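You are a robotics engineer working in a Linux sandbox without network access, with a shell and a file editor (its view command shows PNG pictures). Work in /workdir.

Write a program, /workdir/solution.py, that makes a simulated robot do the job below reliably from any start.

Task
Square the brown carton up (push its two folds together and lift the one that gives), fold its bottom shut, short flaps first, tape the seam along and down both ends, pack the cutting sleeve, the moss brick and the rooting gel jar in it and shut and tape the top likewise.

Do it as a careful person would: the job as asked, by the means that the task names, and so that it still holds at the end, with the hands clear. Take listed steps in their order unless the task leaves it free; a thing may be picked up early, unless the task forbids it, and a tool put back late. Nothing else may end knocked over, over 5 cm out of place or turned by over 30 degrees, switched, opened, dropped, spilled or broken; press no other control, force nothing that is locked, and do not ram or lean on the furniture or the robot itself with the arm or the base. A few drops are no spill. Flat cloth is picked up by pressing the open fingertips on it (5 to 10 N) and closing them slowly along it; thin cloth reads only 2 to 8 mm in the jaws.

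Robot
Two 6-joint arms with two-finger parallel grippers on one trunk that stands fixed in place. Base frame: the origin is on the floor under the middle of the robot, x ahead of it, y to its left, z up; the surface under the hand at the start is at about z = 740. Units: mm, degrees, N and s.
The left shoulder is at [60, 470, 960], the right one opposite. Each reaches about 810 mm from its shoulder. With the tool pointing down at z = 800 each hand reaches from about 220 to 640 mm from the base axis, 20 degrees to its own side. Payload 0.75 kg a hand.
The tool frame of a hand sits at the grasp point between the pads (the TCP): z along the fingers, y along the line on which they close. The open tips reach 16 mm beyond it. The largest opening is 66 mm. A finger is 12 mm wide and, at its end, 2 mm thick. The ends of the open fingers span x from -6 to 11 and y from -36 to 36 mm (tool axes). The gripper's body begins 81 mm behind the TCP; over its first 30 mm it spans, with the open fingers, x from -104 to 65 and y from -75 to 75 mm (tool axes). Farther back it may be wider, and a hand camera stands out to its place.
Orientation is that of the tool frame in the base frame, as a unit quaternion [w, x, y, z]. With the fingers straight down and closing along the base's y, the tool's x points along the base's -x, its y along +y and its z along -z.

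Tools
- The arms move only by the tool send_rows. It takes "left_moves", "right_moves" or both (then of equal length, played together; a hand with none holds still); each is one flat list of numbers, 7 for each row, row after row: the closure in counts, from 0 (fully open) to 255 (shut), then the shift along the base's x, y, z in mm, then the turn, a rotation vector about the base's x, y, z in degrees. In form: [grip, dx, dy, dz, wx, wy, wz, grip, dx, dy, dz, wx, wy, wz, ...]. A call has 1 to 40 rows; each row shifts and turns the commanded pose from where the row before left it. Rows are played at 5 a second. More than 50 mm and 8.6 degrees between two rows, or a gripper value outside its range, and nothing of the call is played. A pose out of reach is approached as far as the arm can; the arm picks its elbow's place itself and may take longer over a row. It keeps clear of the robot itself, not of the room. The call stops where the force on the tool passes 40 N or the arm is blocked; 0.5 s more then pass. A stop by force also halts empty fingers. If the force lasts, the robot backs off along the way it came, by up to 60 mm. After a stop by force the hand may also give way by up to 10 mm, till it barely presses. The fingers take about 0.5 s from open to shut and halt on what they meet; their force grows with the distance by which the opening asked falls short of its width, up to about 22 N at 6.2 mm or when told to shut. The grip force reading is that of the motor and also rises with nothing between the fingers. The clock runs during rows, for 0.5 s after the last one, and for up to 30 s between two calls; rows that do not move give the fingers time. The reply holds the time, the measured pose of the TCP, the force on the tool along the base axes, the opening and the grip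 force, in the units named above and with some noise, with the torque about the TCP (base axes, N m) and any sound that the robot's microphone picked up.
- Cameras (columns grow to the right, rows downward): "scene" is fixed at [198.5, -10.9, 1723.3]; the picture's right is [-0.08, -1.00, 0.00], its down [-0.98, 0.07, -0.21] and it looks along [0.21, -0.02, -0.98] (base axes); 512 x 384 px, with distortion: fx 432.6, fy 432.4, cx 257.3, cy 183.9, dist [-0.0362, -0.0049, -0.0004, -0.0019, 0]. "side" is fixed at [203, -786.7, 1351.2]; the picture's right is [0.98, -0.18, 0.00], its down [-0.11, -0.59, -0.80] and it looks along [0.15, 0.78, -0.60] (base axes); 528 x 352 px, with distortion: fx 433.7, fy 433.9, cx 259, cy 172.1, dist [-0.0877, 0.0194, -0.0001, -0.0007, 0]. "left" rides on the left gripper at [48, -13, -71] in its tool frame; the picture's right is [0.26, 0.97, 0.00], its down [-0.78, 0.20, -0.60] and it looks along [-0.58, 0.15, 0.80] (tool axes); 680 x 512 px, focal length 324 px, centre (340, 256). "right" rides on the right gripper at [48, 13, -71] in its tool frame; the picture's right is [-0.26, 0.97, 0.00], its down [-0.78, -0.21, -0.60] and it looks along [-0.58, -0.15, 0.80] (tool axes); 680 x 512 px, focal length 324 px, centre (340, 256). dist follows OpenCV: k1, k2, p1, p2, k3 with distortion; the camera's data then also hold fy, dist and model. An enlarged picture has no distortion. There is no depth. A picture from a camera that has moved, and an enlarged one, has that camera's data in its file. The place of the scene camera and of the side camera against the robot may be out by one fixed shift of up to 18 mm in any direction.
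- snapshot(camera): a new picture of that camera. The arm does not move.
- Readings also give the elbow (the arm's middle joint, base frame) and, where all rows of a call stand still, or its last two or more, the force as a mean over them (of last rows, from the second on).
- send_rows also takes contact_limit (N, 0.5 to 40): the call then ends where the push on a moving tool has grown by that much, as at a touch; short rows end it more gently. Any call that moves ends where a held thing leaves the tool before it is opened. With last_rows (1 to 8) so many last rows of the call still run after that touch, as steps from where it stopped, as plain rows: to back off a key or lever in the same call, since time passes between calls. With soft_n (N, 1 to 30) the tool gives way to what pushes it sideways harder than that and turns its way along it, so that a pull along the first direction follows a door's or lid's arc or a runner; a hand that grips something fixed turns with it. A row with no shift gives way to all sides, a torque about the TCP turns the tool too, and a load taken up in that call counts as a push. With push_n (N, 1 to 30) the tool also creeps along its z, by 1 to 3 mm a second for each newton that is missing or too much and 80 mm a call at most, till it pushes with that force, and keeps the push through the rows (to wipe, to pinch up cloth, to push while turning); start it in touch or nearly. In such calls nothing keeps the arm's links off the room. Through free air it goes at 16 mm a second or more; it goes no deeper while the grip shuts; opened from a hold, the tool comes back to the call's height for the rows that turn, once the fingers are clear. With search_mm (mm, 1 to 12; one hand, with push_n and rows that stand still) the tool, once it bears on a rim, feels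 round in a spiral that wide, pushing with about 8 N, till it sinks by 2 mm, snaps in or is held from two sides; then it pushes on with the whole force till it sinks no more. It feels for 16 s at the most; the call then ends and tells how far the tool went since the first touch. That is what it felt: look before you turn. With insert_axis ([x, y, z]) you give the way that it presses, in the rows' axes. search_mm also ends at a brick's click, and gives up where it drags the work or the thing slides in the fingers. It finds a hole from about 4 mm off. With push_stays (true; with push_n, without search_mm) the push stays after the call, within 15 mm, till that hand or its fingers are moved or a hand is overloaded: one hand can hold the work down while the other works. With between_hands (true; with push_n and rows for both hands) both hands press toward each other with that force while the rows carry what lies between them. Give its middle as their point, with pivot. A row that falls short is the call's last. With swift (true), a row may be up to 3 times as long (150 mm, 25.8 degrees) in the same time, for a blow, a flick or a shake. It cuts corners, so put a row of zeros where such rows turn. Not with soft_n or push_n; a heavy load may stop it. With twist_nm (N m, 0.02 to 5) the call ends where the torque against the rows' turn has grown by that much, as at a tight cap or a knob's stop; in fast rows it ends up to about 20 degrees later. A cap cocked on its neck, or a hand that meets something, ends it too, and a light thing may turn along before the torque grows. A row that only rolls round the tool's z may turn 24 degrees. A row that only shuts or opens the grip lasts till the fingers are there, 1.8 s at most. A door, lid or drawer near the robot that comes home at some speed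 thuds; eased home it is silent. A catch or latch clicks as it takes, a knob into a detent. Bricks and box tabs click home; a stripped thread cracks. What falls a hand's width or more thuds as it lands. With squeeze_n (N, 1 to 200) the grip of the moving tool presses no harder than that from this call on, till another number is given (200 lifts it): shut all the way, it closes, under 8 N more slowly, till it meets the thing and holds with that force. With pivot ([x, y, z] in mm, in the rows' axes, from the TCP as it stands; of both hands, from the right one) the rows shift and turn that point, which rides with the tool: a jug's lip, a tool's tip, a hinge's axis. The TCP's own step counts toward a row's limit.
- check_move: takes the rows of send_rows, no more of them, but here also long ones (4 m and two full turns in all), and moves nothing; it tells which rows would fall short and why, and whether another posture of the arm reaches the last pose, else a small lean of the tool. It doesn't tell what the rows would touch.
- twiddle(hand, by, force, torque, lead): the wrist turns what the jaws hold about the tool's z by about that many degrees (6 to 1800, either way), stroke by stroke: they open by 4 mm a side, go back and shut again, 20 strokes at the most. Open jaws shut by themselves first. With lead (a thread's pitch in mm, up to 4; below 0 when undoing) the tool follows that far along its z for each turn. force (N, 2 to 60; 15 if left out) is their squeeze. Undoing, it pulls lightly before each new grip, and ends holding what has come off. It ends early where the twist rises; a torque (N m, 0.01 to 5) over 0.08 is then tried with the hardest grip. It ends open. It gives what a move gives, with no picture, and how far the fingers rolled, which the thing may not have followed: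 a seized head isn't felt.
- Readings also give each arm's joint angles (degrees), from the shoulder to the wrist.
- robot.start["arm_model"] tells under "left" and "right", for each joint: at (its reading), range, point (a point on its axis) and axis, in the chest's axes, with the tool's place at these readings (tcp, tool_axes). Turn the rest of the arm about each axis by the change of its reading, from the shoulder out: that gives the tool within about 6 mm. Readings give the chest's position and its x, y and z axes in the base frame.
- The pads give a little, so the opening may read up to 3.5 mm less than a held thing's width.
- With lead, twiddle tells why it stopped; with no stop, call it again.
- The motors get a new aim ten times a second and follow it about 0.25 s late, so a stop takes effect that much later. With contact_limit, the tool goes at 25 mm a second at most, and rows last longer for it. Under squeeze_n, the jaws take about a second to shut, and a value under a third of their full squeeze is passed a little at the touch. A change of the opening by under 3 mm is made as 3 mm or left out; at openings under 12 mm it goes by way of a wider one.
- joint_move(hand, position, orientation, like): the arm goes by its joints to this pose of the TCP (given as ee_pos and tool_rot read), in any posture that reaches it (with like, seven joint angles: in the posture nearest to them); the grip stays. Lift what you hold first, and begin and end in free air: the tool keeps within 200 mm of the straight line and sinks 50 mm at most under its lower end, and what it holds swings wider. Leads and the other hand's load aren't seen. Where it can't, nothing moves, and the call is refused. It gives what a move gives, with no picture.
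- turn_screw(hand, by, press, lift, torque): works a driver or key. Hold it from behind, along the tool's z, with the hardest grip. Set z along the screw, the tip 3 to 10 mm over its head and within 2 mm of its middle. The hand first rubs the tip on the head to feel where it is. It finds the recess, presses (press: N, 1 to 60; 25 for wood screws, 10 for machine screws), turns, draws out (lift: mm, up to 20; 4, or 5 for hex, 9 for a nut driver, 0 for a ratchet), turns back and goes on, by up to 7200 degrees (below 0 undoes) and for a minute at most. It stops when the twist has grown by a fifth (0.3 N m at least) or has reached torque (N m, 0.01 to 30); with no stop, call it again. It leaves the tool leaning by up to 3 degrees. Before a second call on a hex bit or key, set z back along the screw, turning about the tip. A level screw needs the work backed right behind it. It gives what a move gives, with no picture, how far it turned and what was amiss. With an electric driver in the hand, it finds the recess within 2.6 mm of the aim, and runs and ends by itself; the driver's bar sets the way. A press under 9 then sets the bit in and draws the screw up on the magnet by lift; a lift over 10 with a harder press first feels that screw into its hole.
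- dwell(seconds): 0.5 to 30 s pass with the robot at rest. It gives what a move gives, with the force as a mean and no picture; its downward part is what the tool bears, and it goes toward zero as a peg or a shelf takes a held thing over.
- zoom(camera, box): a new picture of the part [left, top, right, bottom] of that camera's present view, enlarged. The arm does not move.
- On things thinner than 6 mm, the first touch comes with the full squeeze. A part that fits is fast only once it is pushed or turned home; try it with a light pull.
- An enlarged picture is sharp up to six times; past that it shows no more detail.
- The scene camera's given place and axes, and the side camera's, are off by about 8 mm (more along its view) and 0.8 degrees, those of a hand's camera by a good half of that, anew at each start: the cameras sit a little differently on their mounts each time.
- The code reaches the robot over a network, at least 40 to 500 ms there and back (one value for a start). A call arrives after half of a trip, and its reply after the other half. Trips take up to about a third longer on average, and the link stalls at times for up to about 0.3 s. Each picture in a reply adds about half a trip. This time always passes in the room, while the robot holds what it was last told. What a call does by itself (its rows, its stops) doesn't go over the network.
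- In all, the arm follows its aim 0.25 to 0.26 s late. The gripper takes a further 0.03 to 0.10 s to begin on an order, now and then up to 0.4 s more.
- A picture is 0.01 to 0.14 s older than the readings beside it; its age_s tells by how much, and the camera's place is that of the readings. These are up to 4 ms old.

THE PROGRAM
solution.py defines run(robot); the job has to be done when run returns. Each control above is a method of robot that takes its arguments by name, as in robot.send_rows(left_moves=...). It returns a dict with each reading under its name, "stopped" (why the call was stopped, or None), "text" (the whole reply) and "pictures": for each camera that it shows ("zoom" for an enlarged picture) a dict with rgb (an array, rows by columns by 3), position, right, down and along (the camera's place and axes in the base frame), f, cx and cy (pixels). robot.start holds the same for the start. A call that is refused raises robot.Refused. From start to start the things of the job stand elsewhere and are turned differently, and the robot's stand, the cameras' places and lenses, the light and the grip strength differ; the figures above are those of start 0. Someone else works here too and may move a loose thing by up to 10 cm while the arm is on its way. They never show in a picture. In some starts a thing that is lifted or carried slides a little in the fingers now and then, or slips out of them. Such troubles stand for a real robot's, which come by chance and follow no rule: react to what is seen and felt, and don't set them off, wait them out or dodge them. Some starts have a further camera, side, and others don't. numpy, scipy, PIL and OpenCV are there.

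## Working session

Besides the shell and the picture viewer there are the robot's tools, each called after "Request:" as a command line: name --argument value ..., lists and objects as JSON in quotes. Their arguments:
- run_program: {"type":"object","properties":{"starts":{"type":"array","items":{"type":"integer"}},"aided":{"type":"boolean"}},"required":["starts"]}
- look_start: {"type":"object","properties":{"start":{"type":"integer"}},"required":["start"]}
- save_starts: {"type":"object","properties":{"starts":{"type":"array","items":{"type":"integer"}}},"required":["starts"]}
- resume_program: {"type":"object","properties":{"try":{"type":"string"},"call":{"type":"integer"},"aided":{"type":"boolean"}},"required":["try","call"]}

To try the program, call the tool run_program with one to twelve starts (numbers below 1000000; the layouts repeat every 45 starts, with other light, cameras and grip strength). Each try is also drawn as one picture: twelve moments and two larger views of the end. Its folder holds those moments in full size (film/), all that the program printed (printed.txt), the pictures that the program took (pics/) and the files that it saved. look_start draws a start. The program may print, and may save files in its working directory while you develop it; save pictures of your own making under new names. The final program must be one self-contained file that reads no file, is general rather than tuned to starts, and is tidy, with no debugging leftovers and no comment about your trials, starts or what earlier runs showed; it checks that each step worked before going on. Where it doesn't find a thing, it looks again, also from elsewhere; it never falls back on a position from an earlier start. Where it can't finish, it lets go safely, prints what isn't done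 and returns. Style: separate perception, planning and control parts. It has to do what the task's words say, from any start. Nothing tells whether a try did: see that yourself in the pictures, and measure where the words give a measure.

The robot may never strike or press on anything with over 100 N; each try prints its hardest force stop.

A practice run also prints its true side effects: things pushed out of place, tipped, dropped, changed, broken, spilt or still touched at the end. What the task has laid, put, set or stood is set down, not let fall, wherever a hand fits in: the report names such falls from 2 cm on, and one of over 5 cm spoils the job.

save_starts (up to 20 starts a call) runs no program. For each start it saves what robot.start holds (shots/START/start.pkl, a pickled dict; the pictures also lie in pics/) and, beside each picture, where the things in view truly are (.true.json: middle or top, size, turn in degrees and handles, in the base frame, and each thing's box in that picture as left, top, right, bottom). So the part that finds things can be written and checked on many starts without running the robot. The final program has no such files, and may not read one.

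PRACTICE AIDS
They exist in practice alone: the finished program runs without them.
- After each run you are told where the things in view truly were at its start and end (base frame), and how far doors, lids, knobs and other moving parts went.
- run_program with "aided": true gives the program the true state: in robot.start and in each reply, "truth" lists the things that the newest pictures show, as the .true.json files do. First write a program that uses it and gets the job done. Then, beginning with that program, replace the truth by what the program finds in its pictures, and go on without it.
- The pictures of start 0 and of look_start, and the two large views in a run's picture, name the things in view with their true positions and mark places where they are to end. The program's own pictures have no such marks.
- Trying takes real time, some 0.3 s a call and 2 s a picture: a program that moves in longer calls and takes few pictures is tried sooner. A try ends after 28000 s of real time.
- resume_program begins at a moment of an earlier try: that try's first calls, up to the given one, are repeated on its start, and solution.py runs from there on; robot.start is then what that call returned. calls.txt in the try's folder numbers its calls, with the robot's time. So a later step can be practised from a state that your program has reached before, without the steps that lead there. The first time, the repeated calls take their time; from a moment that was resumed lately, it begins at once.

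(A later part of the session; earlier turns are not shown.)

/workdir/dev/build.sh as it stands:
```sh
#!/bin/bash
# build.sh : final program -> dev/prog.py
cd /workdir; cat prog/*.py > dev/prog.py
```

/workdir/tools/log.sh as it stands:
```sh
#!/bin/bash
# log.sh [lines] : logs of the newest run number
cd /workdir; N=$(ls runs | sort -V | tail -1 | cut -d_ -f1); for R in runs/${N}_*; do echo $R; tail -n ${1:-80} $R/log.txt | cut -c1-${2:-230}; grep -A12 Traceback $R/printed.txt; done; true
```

Request:
resume_program --try "066_start21" --call 183 --aided true

```text
start 21: the program ran to its end; ended at 403 s after 40 calls; force stops 0; side effects: swap carton is still touched; swap carton right is still touched; swap carton back is still touched; swap carton left is still touched; picture: runs/067_start21/film.png
truly, at the start (base frame, mm): brown carton middle [373.0, -171.0, 742.0], turned -61.0 degrees; cutting sleeve middle [512.0, 83.0, 759.0], turned -121.0 degrees; brown carton inside top [335.0, -193.0, 818.0], turned -61.0 degrees; moss brick middle [402.0, 82.0, 756.0], turned -91.0 degrees; rooting gel jar middle [319.0, 129.0, 760.0], turned -123.0 degrees; brown carton front bottom flap middle [296.0, -214.0, 742.0], turned to 0.0 degrees (shut 90.0, open 0.0); brown carton back bottom flap middle [369.0, -345.0, 751.0], turned to 0.0 degrees (shut 90.0, open 0.0); brown carton left bottom flap middle [282.0, -182.0, 748.0], turned to 0.0 degrees (shut 90.0, open 0.0); brown carton back wall middle [447.0, -302.0, 751.0], turned to 178.0 degrees (shut 90.0, open 0.0); brown carton left wall middle [356.0, -140.0, 748.0], turned to 2.0 degrees (shut 90.0, open 0.0); brown carton right bottom flap middle [390.0, -374.0, 744.0],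 turned to -0.0 degrees (shut 90.0, open 0.0); brown carton right wall middle [464.0, -332.0, 744.0], turned to 2.0 degrees (shut 90.0, open 0.0); brown carton front top flap middle [451.0, -127.0, 742.0], turned to 0.0 degrees (shut 90.0, open 0.0); brown carton left top flap middle [430.0, -99.0, 748.0], turned to 0.0 degrees (shut 90.0, open 0.0); brown carton back top flap middle [524.0, -258.0, 751.0], turned to 0.0 degrees (shut 90.0, open 0.0); brown carton right top flap middle [538.0, -291.0, 744.0], turned to -0.0 degrees (shut 90.0, open 0.0)
truly, at the end (base frame, mm): brown carton middle [391.0, -108.0, 742.0], turned -82.0 degrees; cutting sleeve middle [556.0, 263.0, 759.0], turned -90.0 degrees; brown carton inside top [347.0, -114.0, 819.0], turned -82.0 degrees; moss brick middle [470.0, 252.0, 756.0], turned 0.0 degrees; rooting gel jar middle [379.0, 253.0, 760.0], turned -123.0 degrees; brown carton right wall middle [416.0, -290.0, 757.0], turned to 12.3 degrees (shut 90.0, open 0.0); brown carton left wall middle [386.0, -71.0, 763.0], turned to 12.3 degrees (shut 90.0, open 0.0); brown carton back wall middle [411.0, -253.0, 778.0], turned to 167.7 degrees (shut 90.0, open 0.0); brown carton right bottom flap middle [332.0, -302.0, 757.0], turned to 0.1 degrees (shut 90.0, open 0.0); brown carton right top flap middle [500.0, -278.0, 758.0], turned to -0.0 degrees (shut 90.0, open 0.0); brown carton left bottom flap middle [302.0, -83.0, 762.0], turned to 0.0 degrees (shut 90.0, open 0.0); brown carton left top flap middle [470.0, -60.0, 763.0], turned to 0.0 degrees (shut 90.0, open 0.0); brown carton back bottom flap middle [323.0, -265.0, 777.0], turned to 0.0 degrees (shut 90.0, open 0.0); brown carton back top flap middle [499.0, -241.0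, 778.0], turned to 0.0 degrees (shut 90.0, open 0.0); brown carton front bottom flap middle [303.0, -120.0, 743.0], turned to 0.2 degrees (shut 90.0, open 0.0); brown carton front top flap middle [479.0, -96.0, 743.0], turned to 0.0 degrees (shut 90.0, open 0.0)
truly, parts that move: brown carton front bottom flap turns from 90 (shut) to 0 (open) degrees: 0 at the start, 0 to 0.2 on the way, 0.2 at the end; brown carton back bottom flap turns from 90 (shut) to 0 (open) degrees: 0 at the start, 0 to 0 on the way, 0 at the end; brown carton left bottom flap turns from 90 (shut) to 0 (open) degrees: 0 at the start, 0 to 0 on the way, 0 at the end; brown carton back wall turns from 90 (shut) to 0 (open) degrees: 178 at the start, 167.7 to 178 on the way, 167.7 at the end; brown carton left wall turns from 90 (shut) to 0 (open) degrees: 2 at the start, 2 to 12.3 on the way, 12.3 at the end; brown carton right bottom flap turns from 90 (shut) to 0 (open) degrees: -0 at the start, -0 to 0.1 on the way, 0.1 at the end; brown carton right wall turns from 90 (shut) to 0 (open) degrees: 2 at the start, 2 to 12.3 on the way, 12.3 at the end; brown carton front top flap turns from 90 (shut) to 0 (open) degrees: 0 at the start, 0 to 0 on the way, 0 at the end
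```

```bash
cd /workdir && tools/log.sh
```

```text
runs/067_start21
6 14 lag [  2.3 -10.1  -1.6] [ 4.2 -1.1  9. ] dist 366.6 th 2.0 [0.4, -12.0, 2.0]
6 20 lag [  3.8 -15.9  -1.9] [ 4.5 -1.2  8.5] dist 366.7 th 2.0 [0.0, -15.6, 3.8]
6 26 lag [  6.1 -21.2  -2. ] [ 4.2 -1.   8.4] dist 366.4 th 2.0 [-2.2, -21.3, 9.4]
6 32 lag [  7.5 -26.3  -2.2] [ 5.1 -0.8  8.8] dist 365.8 th 2.0 [-3.3, -27.5, 11.2]
6 38 lag [ 11.4 -31.   -2. ] [5.7 0.  8.7] dist 365.2 th 2.0 [-0.9, -30.3, 10.3]
[209] TRUE [ 386.  -113.1  743.8  -82.1    2. ] [-0.8  0.   0.5 -0.4] [-1.   8.5  0.   0.8] tilt 0 ERR [ 0.2  0.   0.6 -0.2 -0.4] [0. 0. 0. 0.] 0.92
36 14 lag [ 1.5 -9.8 -0.4] [ 2.8 -0.5  8.8] dist 366.2 th 3.2 [0.2, -7.8, -5.1]
36 20 lag [  3.5 -13.   -0.4] [ 2.6 -0.2  8.7] dist 363.9 th 12.3 [4.1, -12.5, -2.9]
```

```bash
cd /workdir && wc -l prog/*.py && cat go.sh && ls exp | tr '\n' ' '
```

```text
   39 prog/00_head.py
  159 prog/10_geometry.py
  114 prog/20_arm.py
  116 prog/30_things.py
  236 prog/40_view.py
   64 prog/42_carton.py
  152 prog/44_goods.py
  202 prog/50_motion.py
  146 prog/55_plans.py
  172 prog/60_rig.py
  203 prog/70_job.py
 1603 total
#!/bin/bash
# go.sh [-s state.pkl] [-u until] [exp.py] : dev build of solution.py
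cd /workdir; dev/build.sh; cat dev/prog.py dev/harness.py > solution.py
while [ -n "$1" ]; do case $1 in
 -s) python - "$2" >> solution.py <<'P'
import sys,base64,pickle
b=open(sys.argv[1],'rb').read(); print("RESUME=pickle.loads(base64.b64decode(%r))"%base64.b64encode(b)); sys.stderr.write('resume at call %d\n'%pickle.loads(b)['n'])
P
 shift;;
 -u) echo "UNTIL=$2" >> solution.py; shift;;
 *) cat $1 >> solution.py;;
esac; shift; done
python -m pyflakes dev/prog.py 2>/dev/null | grep -v "'keep'\|'judge'\|'peek'\|'lags'"; python -c "import ast;ast.parse(open('solution.py').read())"
c1.py c1_old.py e1.py e10.py e11.py e12.py e13.py e14.py e15.py e16.py e17.py e18.py e19.py e2.py e20.py e21.py e22.py e23.py e24.py e25.py e26.py e27.py e28.py e29.py e3.py e30.py e31.py e32.py e33.py e34.py e35.py e36.py e37.py e38.py e39.py e4.py e40.py e5.py e6.py e7.py e8.py e9.py f1.py x.py x1.py 
```

```bash
cd /workdir && cat prog/00_head.py prog/10_geometry.py prog/20_arm.py prog/30_things.py
```

```text
"""Square a flat carton up, shut and tape its bottom, pack three goods in it, shut and tape its top.

Parts: geometry, models (arms and things), perception, planning, control, and the job itself.
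Units are mm, degrees and N, in the robot's base frame unless a name says otherwise.
"""
import itertools
import re
from collections import namedtuple

import cv2
import numpy as np
from numpy.linalg import norm
from scipy.spatial.transform import Rotation

HANDS = ("left", "right")
SIDE = {"left": 1, "right": -1}
OTHER = {"left": "right", "right": "left"}
OPEN, SHUT = 0, 255
JAW = 66.0
TIP = 16.0
TABLE = 740.0


class Setback(Exception):
    """A step did not go as planned; it may be tried again."""


class Unreachable(Setback):
    """The arm cannot take a pose, or finds no free way to it."""


class Stopped(Setback):
    """The robot ended a move early."""


class GiveUp(Exception):
    """The job cannot be finished."""


# ======================================================================================
# Geometry
# ======================================================================================

def vec(*values):
    return np.array(values, float)


def unit(v):
    v = np.asarray(v, float)
    return v / (norm(v, axis=-1, keepdims=True) + 1e-12)


def sind(angle):
    return np.sin(np.radians(angle))


def cosd(angle):
    return np.cos(np.radians(angle))


def atand(y, x):
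    return np.degrees(np.arctan2(y, x))


def wrap(angle, period=360.0):
    return (angle + period / 2) % period - period / 2


def heading(azimuth, elevation=0.0):
    return vec(cosd(azimuth) * cosd(elevation), sind(azimuth) * cosd(elevation), sind(elevation))


def about_axis(axis, angle):
    i, j = (axis + 1) % 3, (axis + 2) % 3
    R = np.zeros(np.shape(angle) + (3, 3))
    R[..., axis, axis] = 1
    R[..., i, i] = R[..., j, j] = cosd(angle)
    R[..., j, i] = sind(angle)
    R[..., i, j] = -R[..., j, i]
    return R


def Rx(angle):
    return about_axis(0, angle)


def Ry(angle):
    return about_axis(1, angle)


def Rz(angle):
    return about_axis(2, angle)


def rotation(vector):
    return cv2.Rodrigues(np.radians(np.asarray(vector, float)))[0]


def rotation_vector(R):
    return Rotation.from_matrix(R).as_rotvec(degrees=True)


def frame(z, x):
    """The axes whose z is `z` and whose x is nearest to `x`."""
    z = unit(z)
    x = unit(np.asarray(x, float) - z * np.dot(x, z))
    return np.c_[x, np.cross(z, x), z]


def up(height):
    return vec(0, 0, height)


DOWN = frame([0, 0, -1], [-1, 0, 0])
RING = np.array([heading(angle) for angle in range(0, 360, 15)])
CUBE = np.array(list(itertools.product((-1.0, 1.0), repeat=3)))


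class Boxes:
    """A set of oriented boxes, each given by its centre, axes and half sizes."""

    def __init__(self, parts=()):
        parts = list(parts)
        self.centre = np.array([p[0] for p in parts], float).reshape(-1, 3)
        self.axes = np.array([p[1] for p in parts], float).reshape(-1, 3, 3)
        self.half = np.array([p[2] for p in parts], float).reshape(-1, 3)

    def __iter__(self):
        return zip(self.centre, self.axes, self.half)

    def __add__(self, other):
        return Boxes([*self, *other])

    def placed(self, position, R):
        return Boxes(zip(self.centre @ R.T + position, R @ self.axes, self.half))

    def points(self, index, local):
        """Points given by box number and coordinates that run from -1 to 1."""
        return self.centre[index] + np.einsum("nij,nj->ni", self.axes[index], local * self.half[index])

    def corners(self):
        return self.centre[:, None] + (CUBE * self.half[:, None]) @ self.axes.transpose(0, 2, 1)

    def distance(self, points):
        """Signed distance of each point from the nearest box."""
        flat = points.reshape(-1, 3)
        excess = np.abs((flat - self.centre[:, None]) @ self.axes) - self.half[:, None]
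        each = norm(np.maximum(excess, 0), axis=2) + np.minimum(excess.max(2), 0)
        return each.min(0, initial=np.inf).reshape(points.shape[:-1])

    def hits(self, eye, points):
        """Where the ray from `eye` through each point first meets a box; 1 is at the point."""
        origin = (eye - self.centre)[:, None] @ self.axes
        way = (points - eye) @ self.axes
        way[np.abs(way) < 1e-9] = 1e-9
        a, b = (-self.half[:, None] - origin) / way, (self.half[:, None] - origin) / way
        near, far = np.minimum(a, b).max(2), np.maximum(a, b).min(2)
        return np.where((near < far) & (far > 0), near, np.inf).min(0, initial=np.inf)


def block(low, high):
    """One box between two corners, square to the axes."""
    low, high = vec(*low), vec(*high)
    return Boxes([((low + high) / 2, np.eye(3), (high - low) / 2)])


def robust_fit(residuals, x, prior, spread, rounds=3):
    """Gauss-Newton with Cauchy weights; `residuals` are in units of their own noise."""
    x = x.copy()
    for _ in range(rounds):
        r = residuals(x)
        J = np.array([(residuals(x + 0.01 * step) - r) * 100 for step in np.diag(spread)]).T
        shift = np.zeros(len(x))
        for _ in range(4):
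            weighted = J.T / (1 + (r + J @ shift) ** 2)
            shift = np.linalg.solve(weighted @ J + np.eye(len(x)), -weighted @ r - (x - prior) / spread)
        x += shift * spread
    return x


def climb(score, x, steps, halvings=4):
    """Pattern search for a local maximum; gives the best point and its score."""
    x, steps, best = np.array(x, float), np.array(steps, float), score(x)
    for _ in range(halvings):
        for _ in range(25):
            before = best
            for step in np.diag(steps)[steps > 0]:
                for trial in (x + step, x - step):
                    value = score(trial)
                    if value > best:
                        x, best = trial, value
                        break
            if best == before:
                break
        steps /= 2
    return x, best


# ======================================================================================
# Models: the arms
# ======================================================================================

class Arm:
    """Kinematics of one arm. Joint angles are always those that the motors read.

    `errors` holds what lies between the readings and the truth: joint offsets, the camera's
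    mount, the arm's base, and each joint's give under the arm's weight.
    """

    UPPER, CRANK, FORE, HAND = np.hypot(300, 60), atand(60, 300), 300.0, 199.8
    LOW = vec(-170, -100, 32, -172, 20, -172)
    HIGH = vec(170, 66, 172, 172, 123, 172)
    ERROR_SPREAD = np.r_[0.7, 0.7, 1.0, 2.5, 2.5, 2.5, 4, 4, 4, 0.5, 0.5, 0.5,
                         4, 4, 8, 0.4, 0.4, 0.4, 0.01, 0.6, 0.6, 1.0, 1.0, 0.01]

    def __init__(self, hand, start):
        self.hand, self.mirror = hand, -SIDE[hand]
        self.shoulder = vec(*start["chest position"]) + start["arm_model"][hand]["point"][1]
        self.errors = np.zeros(24)
        picture = start["pictures"][hand]
        p, R = self.nominal(self.reading(start))
        self.eye = (picture["position"] - p) @ R
        self.eye_axes = R.T @ frame(picture["along"], picture["right"])

    def reading(self, reply):
        return np.delete(vec(*reply[self.hand + "_joint angles"]), 2)

    def links(self, q):
        """Elbow, wrist, and the axes of base, forearm and tool of the ideal arm."""
        base = Rz(self.mirror * q[..., 0])
        elbow = self.shoulder + (base @ Ry(q[..., 1] + self.CRANK))[..., 2] * self.UPPER
        fore = base @ Ry(q[..., 1] + q[..., 2]) @ Rz(self.mirror * q[..., 3])
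        tool = fore @ Ry(q[..., 4]) @ Rz(self.mirror * q[..., 5])
        return elbow, elbow + fore[..., 2] * self.FORE, base, fore, tool

    def nominal(self, q):
        _, wrist, _, _, tool = self.links(q)
        return wrist + tool[..., 2] * self.HAND, tool

    def solve(self, p, R):
        """Joint angles of the ideal arm for a tool pose, elbow up and wrist bent forward."""
        w = p - R[:, 2] * self.HAND - self.shoulder
        cosine = (w @ w - self.UPPER ** 2 - self.FORE ** 2) / (2 * self.UPPER * self.FORE)
        if abs(cosine) > 1:
            raise Unreachable(f"the {self.hand} arm does not reach {p.round()}")
        bend = np.degrees(np.arccos(cosine))
        rise = atand(norm(w[:2]), w[2]) - atand(self.FORE * sind(bend), self.UPPER + self.FORE * cosine)
        swing = atand(w[1], w[0])
        M = (Rz(swing) @ Ry(rise + bend)).T @ R
        return vec(self.mirror * swing, rise - self.CRANK, bend + self.CRANK,
                   self.mirror * atand(M[1, 2], M[0, 2]), atand(norm(M[:2, 2]), M[2, 2]),
                   self.mirror * atand(M[2, 1], -M[2, 0]))

    def levers(self, q):
        """The share of the arm's weight that each joint bears."""
        elbow, wrist, base, fore, tool = self.links(q)
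        hand = wrist + tool[..., 2] * 100

        def lever(axis, reach):
            return (axis[..., 1] * reach[..., 0] - axis[..., 0] * reach[..., 1]) / 400

        none = np.zeros(q.shape[:-1])
        return np.stack([none, lever(base[..., 1], 0.4 * elbow + 0.6 * hand - self.shoulder),
                         lever(base[..., 1], 0.7 * (hand - elbow)),
                         lever(fore[..., 2] * self.mirror, hand - wrist),
                         lever(fore[..., 1], hand - wrist), none], axis=-1)

    def pose(self, q, errors=None):
        """Where the tool truly is at these readings."""
        e = self.errors if errors is None else errors
        p, R = self.nominal(q + e[:6] + e[18:] * self.levers(q))
        tilt = rotation(e[15:18])
        return (p - self.shoulder) @ tilt.T + self.shoulder + e[12:15], tilt @ R

    def mount(self, errors=None):
        e = self.errors if errors is None else errors
        return self.eye + e[6:9], rotation(e[9:12]) @ self.eye_axes

    def camera(self, q, errors=None):
        (p, R), (eye, axes) = self.pose(q, errors), self.mount(errors)
        return p + R @ eye, R @ axes

    def joints(self, p, R):
        """The readings at which the tool truly has this pose."""
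        e = self.errors
        tilt = rotation(e[15:18])
        q = self.solve((p - self.shoulder - e[12:15]) @ tilt + self.shoulder, tilt.T @ R)
        q = q - e[:6] - e[18:] * self.levers(q - e[:6])
        if (q < self.LOW).any() or (q > self.HIGH).any():
            raise Unreachable(f"the {self.hand} arm's joints do not allow {p.round()}")
        return q

    def balls(self, q, opening):
        """Spheres that cover the arm in each posture of `q`: their centres and radii."""
        jaw = opening / 2
        finger = [(2, 1, 10, 6), (2, 4, -3, 9)]
        finger += [(s * x, *rest) for s in (-1, 1) for x, *rest in ((8, 8, -20, 10), (15, 12, -40, 11), (19, 14, -62, 13))]
        hand = [(x, s * (jaw + out), z, r) for s in (-1, 1) for x, out, z, r in finger]
        hand += [(8, y, -96, 23) for y in (-56, -28, 0, 28, 56)]
        hand += [(0, 0, -130, 32), (0, 0, -165, 32), (0, 0, -200, 38), (-40, 0, -128, 20),
                 (-66, 0, -116, 26), (-86, 0, -128, 27), (*self.eye[:2] + [4, 0], -86, 18), (35, 0, -110, 18)]
        hand = np.array(hand)
        p, R = self.pose(q)
        elbow = self.links(q + self.errors[:6])[0]
        wrist = p - R[:, :, 2] * self.HAND
        share = np.linspace(0, 0.86, 7)[:, None]
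        centres = [p[:, None] + hand[:, :3] @ R.transpose(0, 2, 1),
                   elbow[:, None] + share * (wrist - elbow)[:, None],
                   elbow[:, None] + share[1:5] * (self.shoulder - elbow)[:, None]]
        return np.concatenate(centres, axis=1), np.r_[hand[:, 3], 50, [38] * 6, [45] * 4]


# ======================================================================================
# Models: the things
# ======================================================================================

class Carton:
    """A state of the carton.

    Its own x runs along the long walls, y across them and z to the end called upper. Walls and
    flaps are numbered round the tube from the long wall at -y. `shear` is the angle between
    two walls, and a flap's angle is 0 in line with its wall and 90 when shut.
    """

    LONG, SHORT, FLAP, CARD, RIM, LOW_RIM = 220.0, 150.0, 76.0, 3.5, 50.5, 47.0
    X, Y, Z, YAW, LEAN, SHEAR, UPPER, LOWER = 0, 1, 2, 3, slice(4, 6), 6, slice(7, 11), slice(11, 15)

    def __init__(self, lying, state):
        self.lying, self.state = lying, np.array(state, float)
        self.place, self.yaw, self.shear = self.state[:3], self.state[self.YAW], self.state[self.SHEAR]
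        self.upper, self.lower = self.state[self.UPPER], self.state[self.LOWER]
        self.slant = self.SHORT * heading(self.shear)
        self.R = rotation([*self.state[self.LEAN], 0]) @ Rz(self.yaw) @ Rx(90 * lying)
        self.centre = self.place + self.R @ self.slant / 2 * lying

    @classmethod
    def flat(cls, x, y, yaw):
        """Flat on the table; (x, y) is the middle of the wall that lies lowest."""
        return cls(True, [x, y, TABLE + cls.CARD, yaw, 0, 0, 2] + [0] * 8)

    @classmethod
    def standing(cls, x, y, yaw):
        """Squared, and standing on its open flaps."""
        return cls(False, [x, y, TABLE + cls.RIM + cls.FLAP, yaw, 0, 0, 84] + [0] * 8)

    def at(self, x, y, z):
        return self.centre + self.R @ vec(x, y, z)

    def facing(self, yaw):
        """The same standing carton, numbered from whichever long wall brings its yaw nearest to `yaw`."""
        turns = round((yaw - self.yaw) / 180)
        return self.changed(yaw=self.yaw + 180 * turns, upper=np.roll(self.upper, 2 * turns), lower=np.roll(self.lower, 2 * turns))

    def changed(self, **values):
        state = self.state.copy()
        for name, value in values.items():
            state[getattr(self, name.upper())] = value
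        return Carton(self.lying, state)

    def folds(self):
        """The four creases between the walls, at half height."""
        first = -vec(self.LONG, 0, 0) / 2 - self.slant / 2
        steps = [vec(0, 0, 0), vec(self.LONG, 0, 0), vec(self.LONG, 0, 0) + self.slant, self.slant]
        return self.centre + (first + steps) @ self.R.T

    def boxes(self):
        """Twelve panels: each wall, followed by its upper and its lower flap."""
        folds, axis, parts = self.folds(), self.R[:, 2], []
        for i in range(4):
            a, b = folds[i], folds[(i + 1) % 4]
            along, middle, half = unit(b - a), (a + b) / 2, norm(b - a) / 2
            inward, rim = np.cross(axis, along), (self.RIM, self.LOW_RIM)[i % 2]
            parts.append((middle - inward * self.CARD / 2, np.c_[along, axis, inward], (half, rim, self.CARD / 2)))
            for end, angle in ((axis, self.upper[i]), (-axis, self.lower[i])):
                out = end * cosd(angle) + inward * sind(angle)
                face = inward * cosd(angle) - end * sind(angle)
                parts.append((middle + end * rim + out * self.FLAP / 2 - face * self.CARD / 2,
                              np.c_[along, out, face], (half - 3, self.FLAP / 2, self.CARD / 2)))
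        return Boxes(parts)


def disc(x, y, radius, *heights):
    return np.vstack([RING * radius + (x, y, z) for z in heights])


class Gun(namedtuple("Gun", "p R")):
    """The tape gun. Its origin is where the handle is gripped, x runs toward the head, z along the roll."""

    ROLLER, ROLLER_RADIUS, HALF_WIDTH = vec(217, -32, 0), 13.0, 29.0
    HUB = vec(114.5, 27, 25)
    HANDLE = CUBE * (66, 9.5, 14) - (12, 0, 0)
    RED = (HANDLE, disc(*HUB[:2], 37, 25))
    ORANGE = (disc(*HUB[:2], 51.5, -25, 25), disc(*ROLLER[:2], 13.5, -24, 24),
              np.vstack([disc(152, 61, 1, -24, 24), disc(226, -23, 1, -24, 24)]))

    def at(self, local):
        return self.p + local @ self.R.T

    def boxes(self):
        parts = block((-79, -11, -15), (56, 11, 15)) + block((56, -26, -29), (167, 80, 29))
        return (parts + block((167, -47, -29), (232, 45, 29))).placed(self.p, self.R)


class Good(namedtuple("Good", "name size place yaw")):
    """One of the things to pack, lying with `size` along its x, y and z; `place` is under its middle."""

    SIZES = {"cutting sleeve": (140, 42, 38), "moss brick": (85, 52, 32), "rooting gel jar": (48, 48, 40)}

    @property
    def round(self):
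        return self.name.endswith("jar")

    @property
    def top(self):
        return self.place + up(self.size[2])

    def boxes(self):
        return Boxes([(self.place + up(self.size[2] / 2), Rz(self.yaw), vec(*self.size) / 2)])


class Bound(namedtuple("Bound", "middle facing")):
    """A straight border of the free table top."""

    def room(self, points):
        """How far these points lie inside it."""
        return (self.middle - points) @ heading(self.facing)
```

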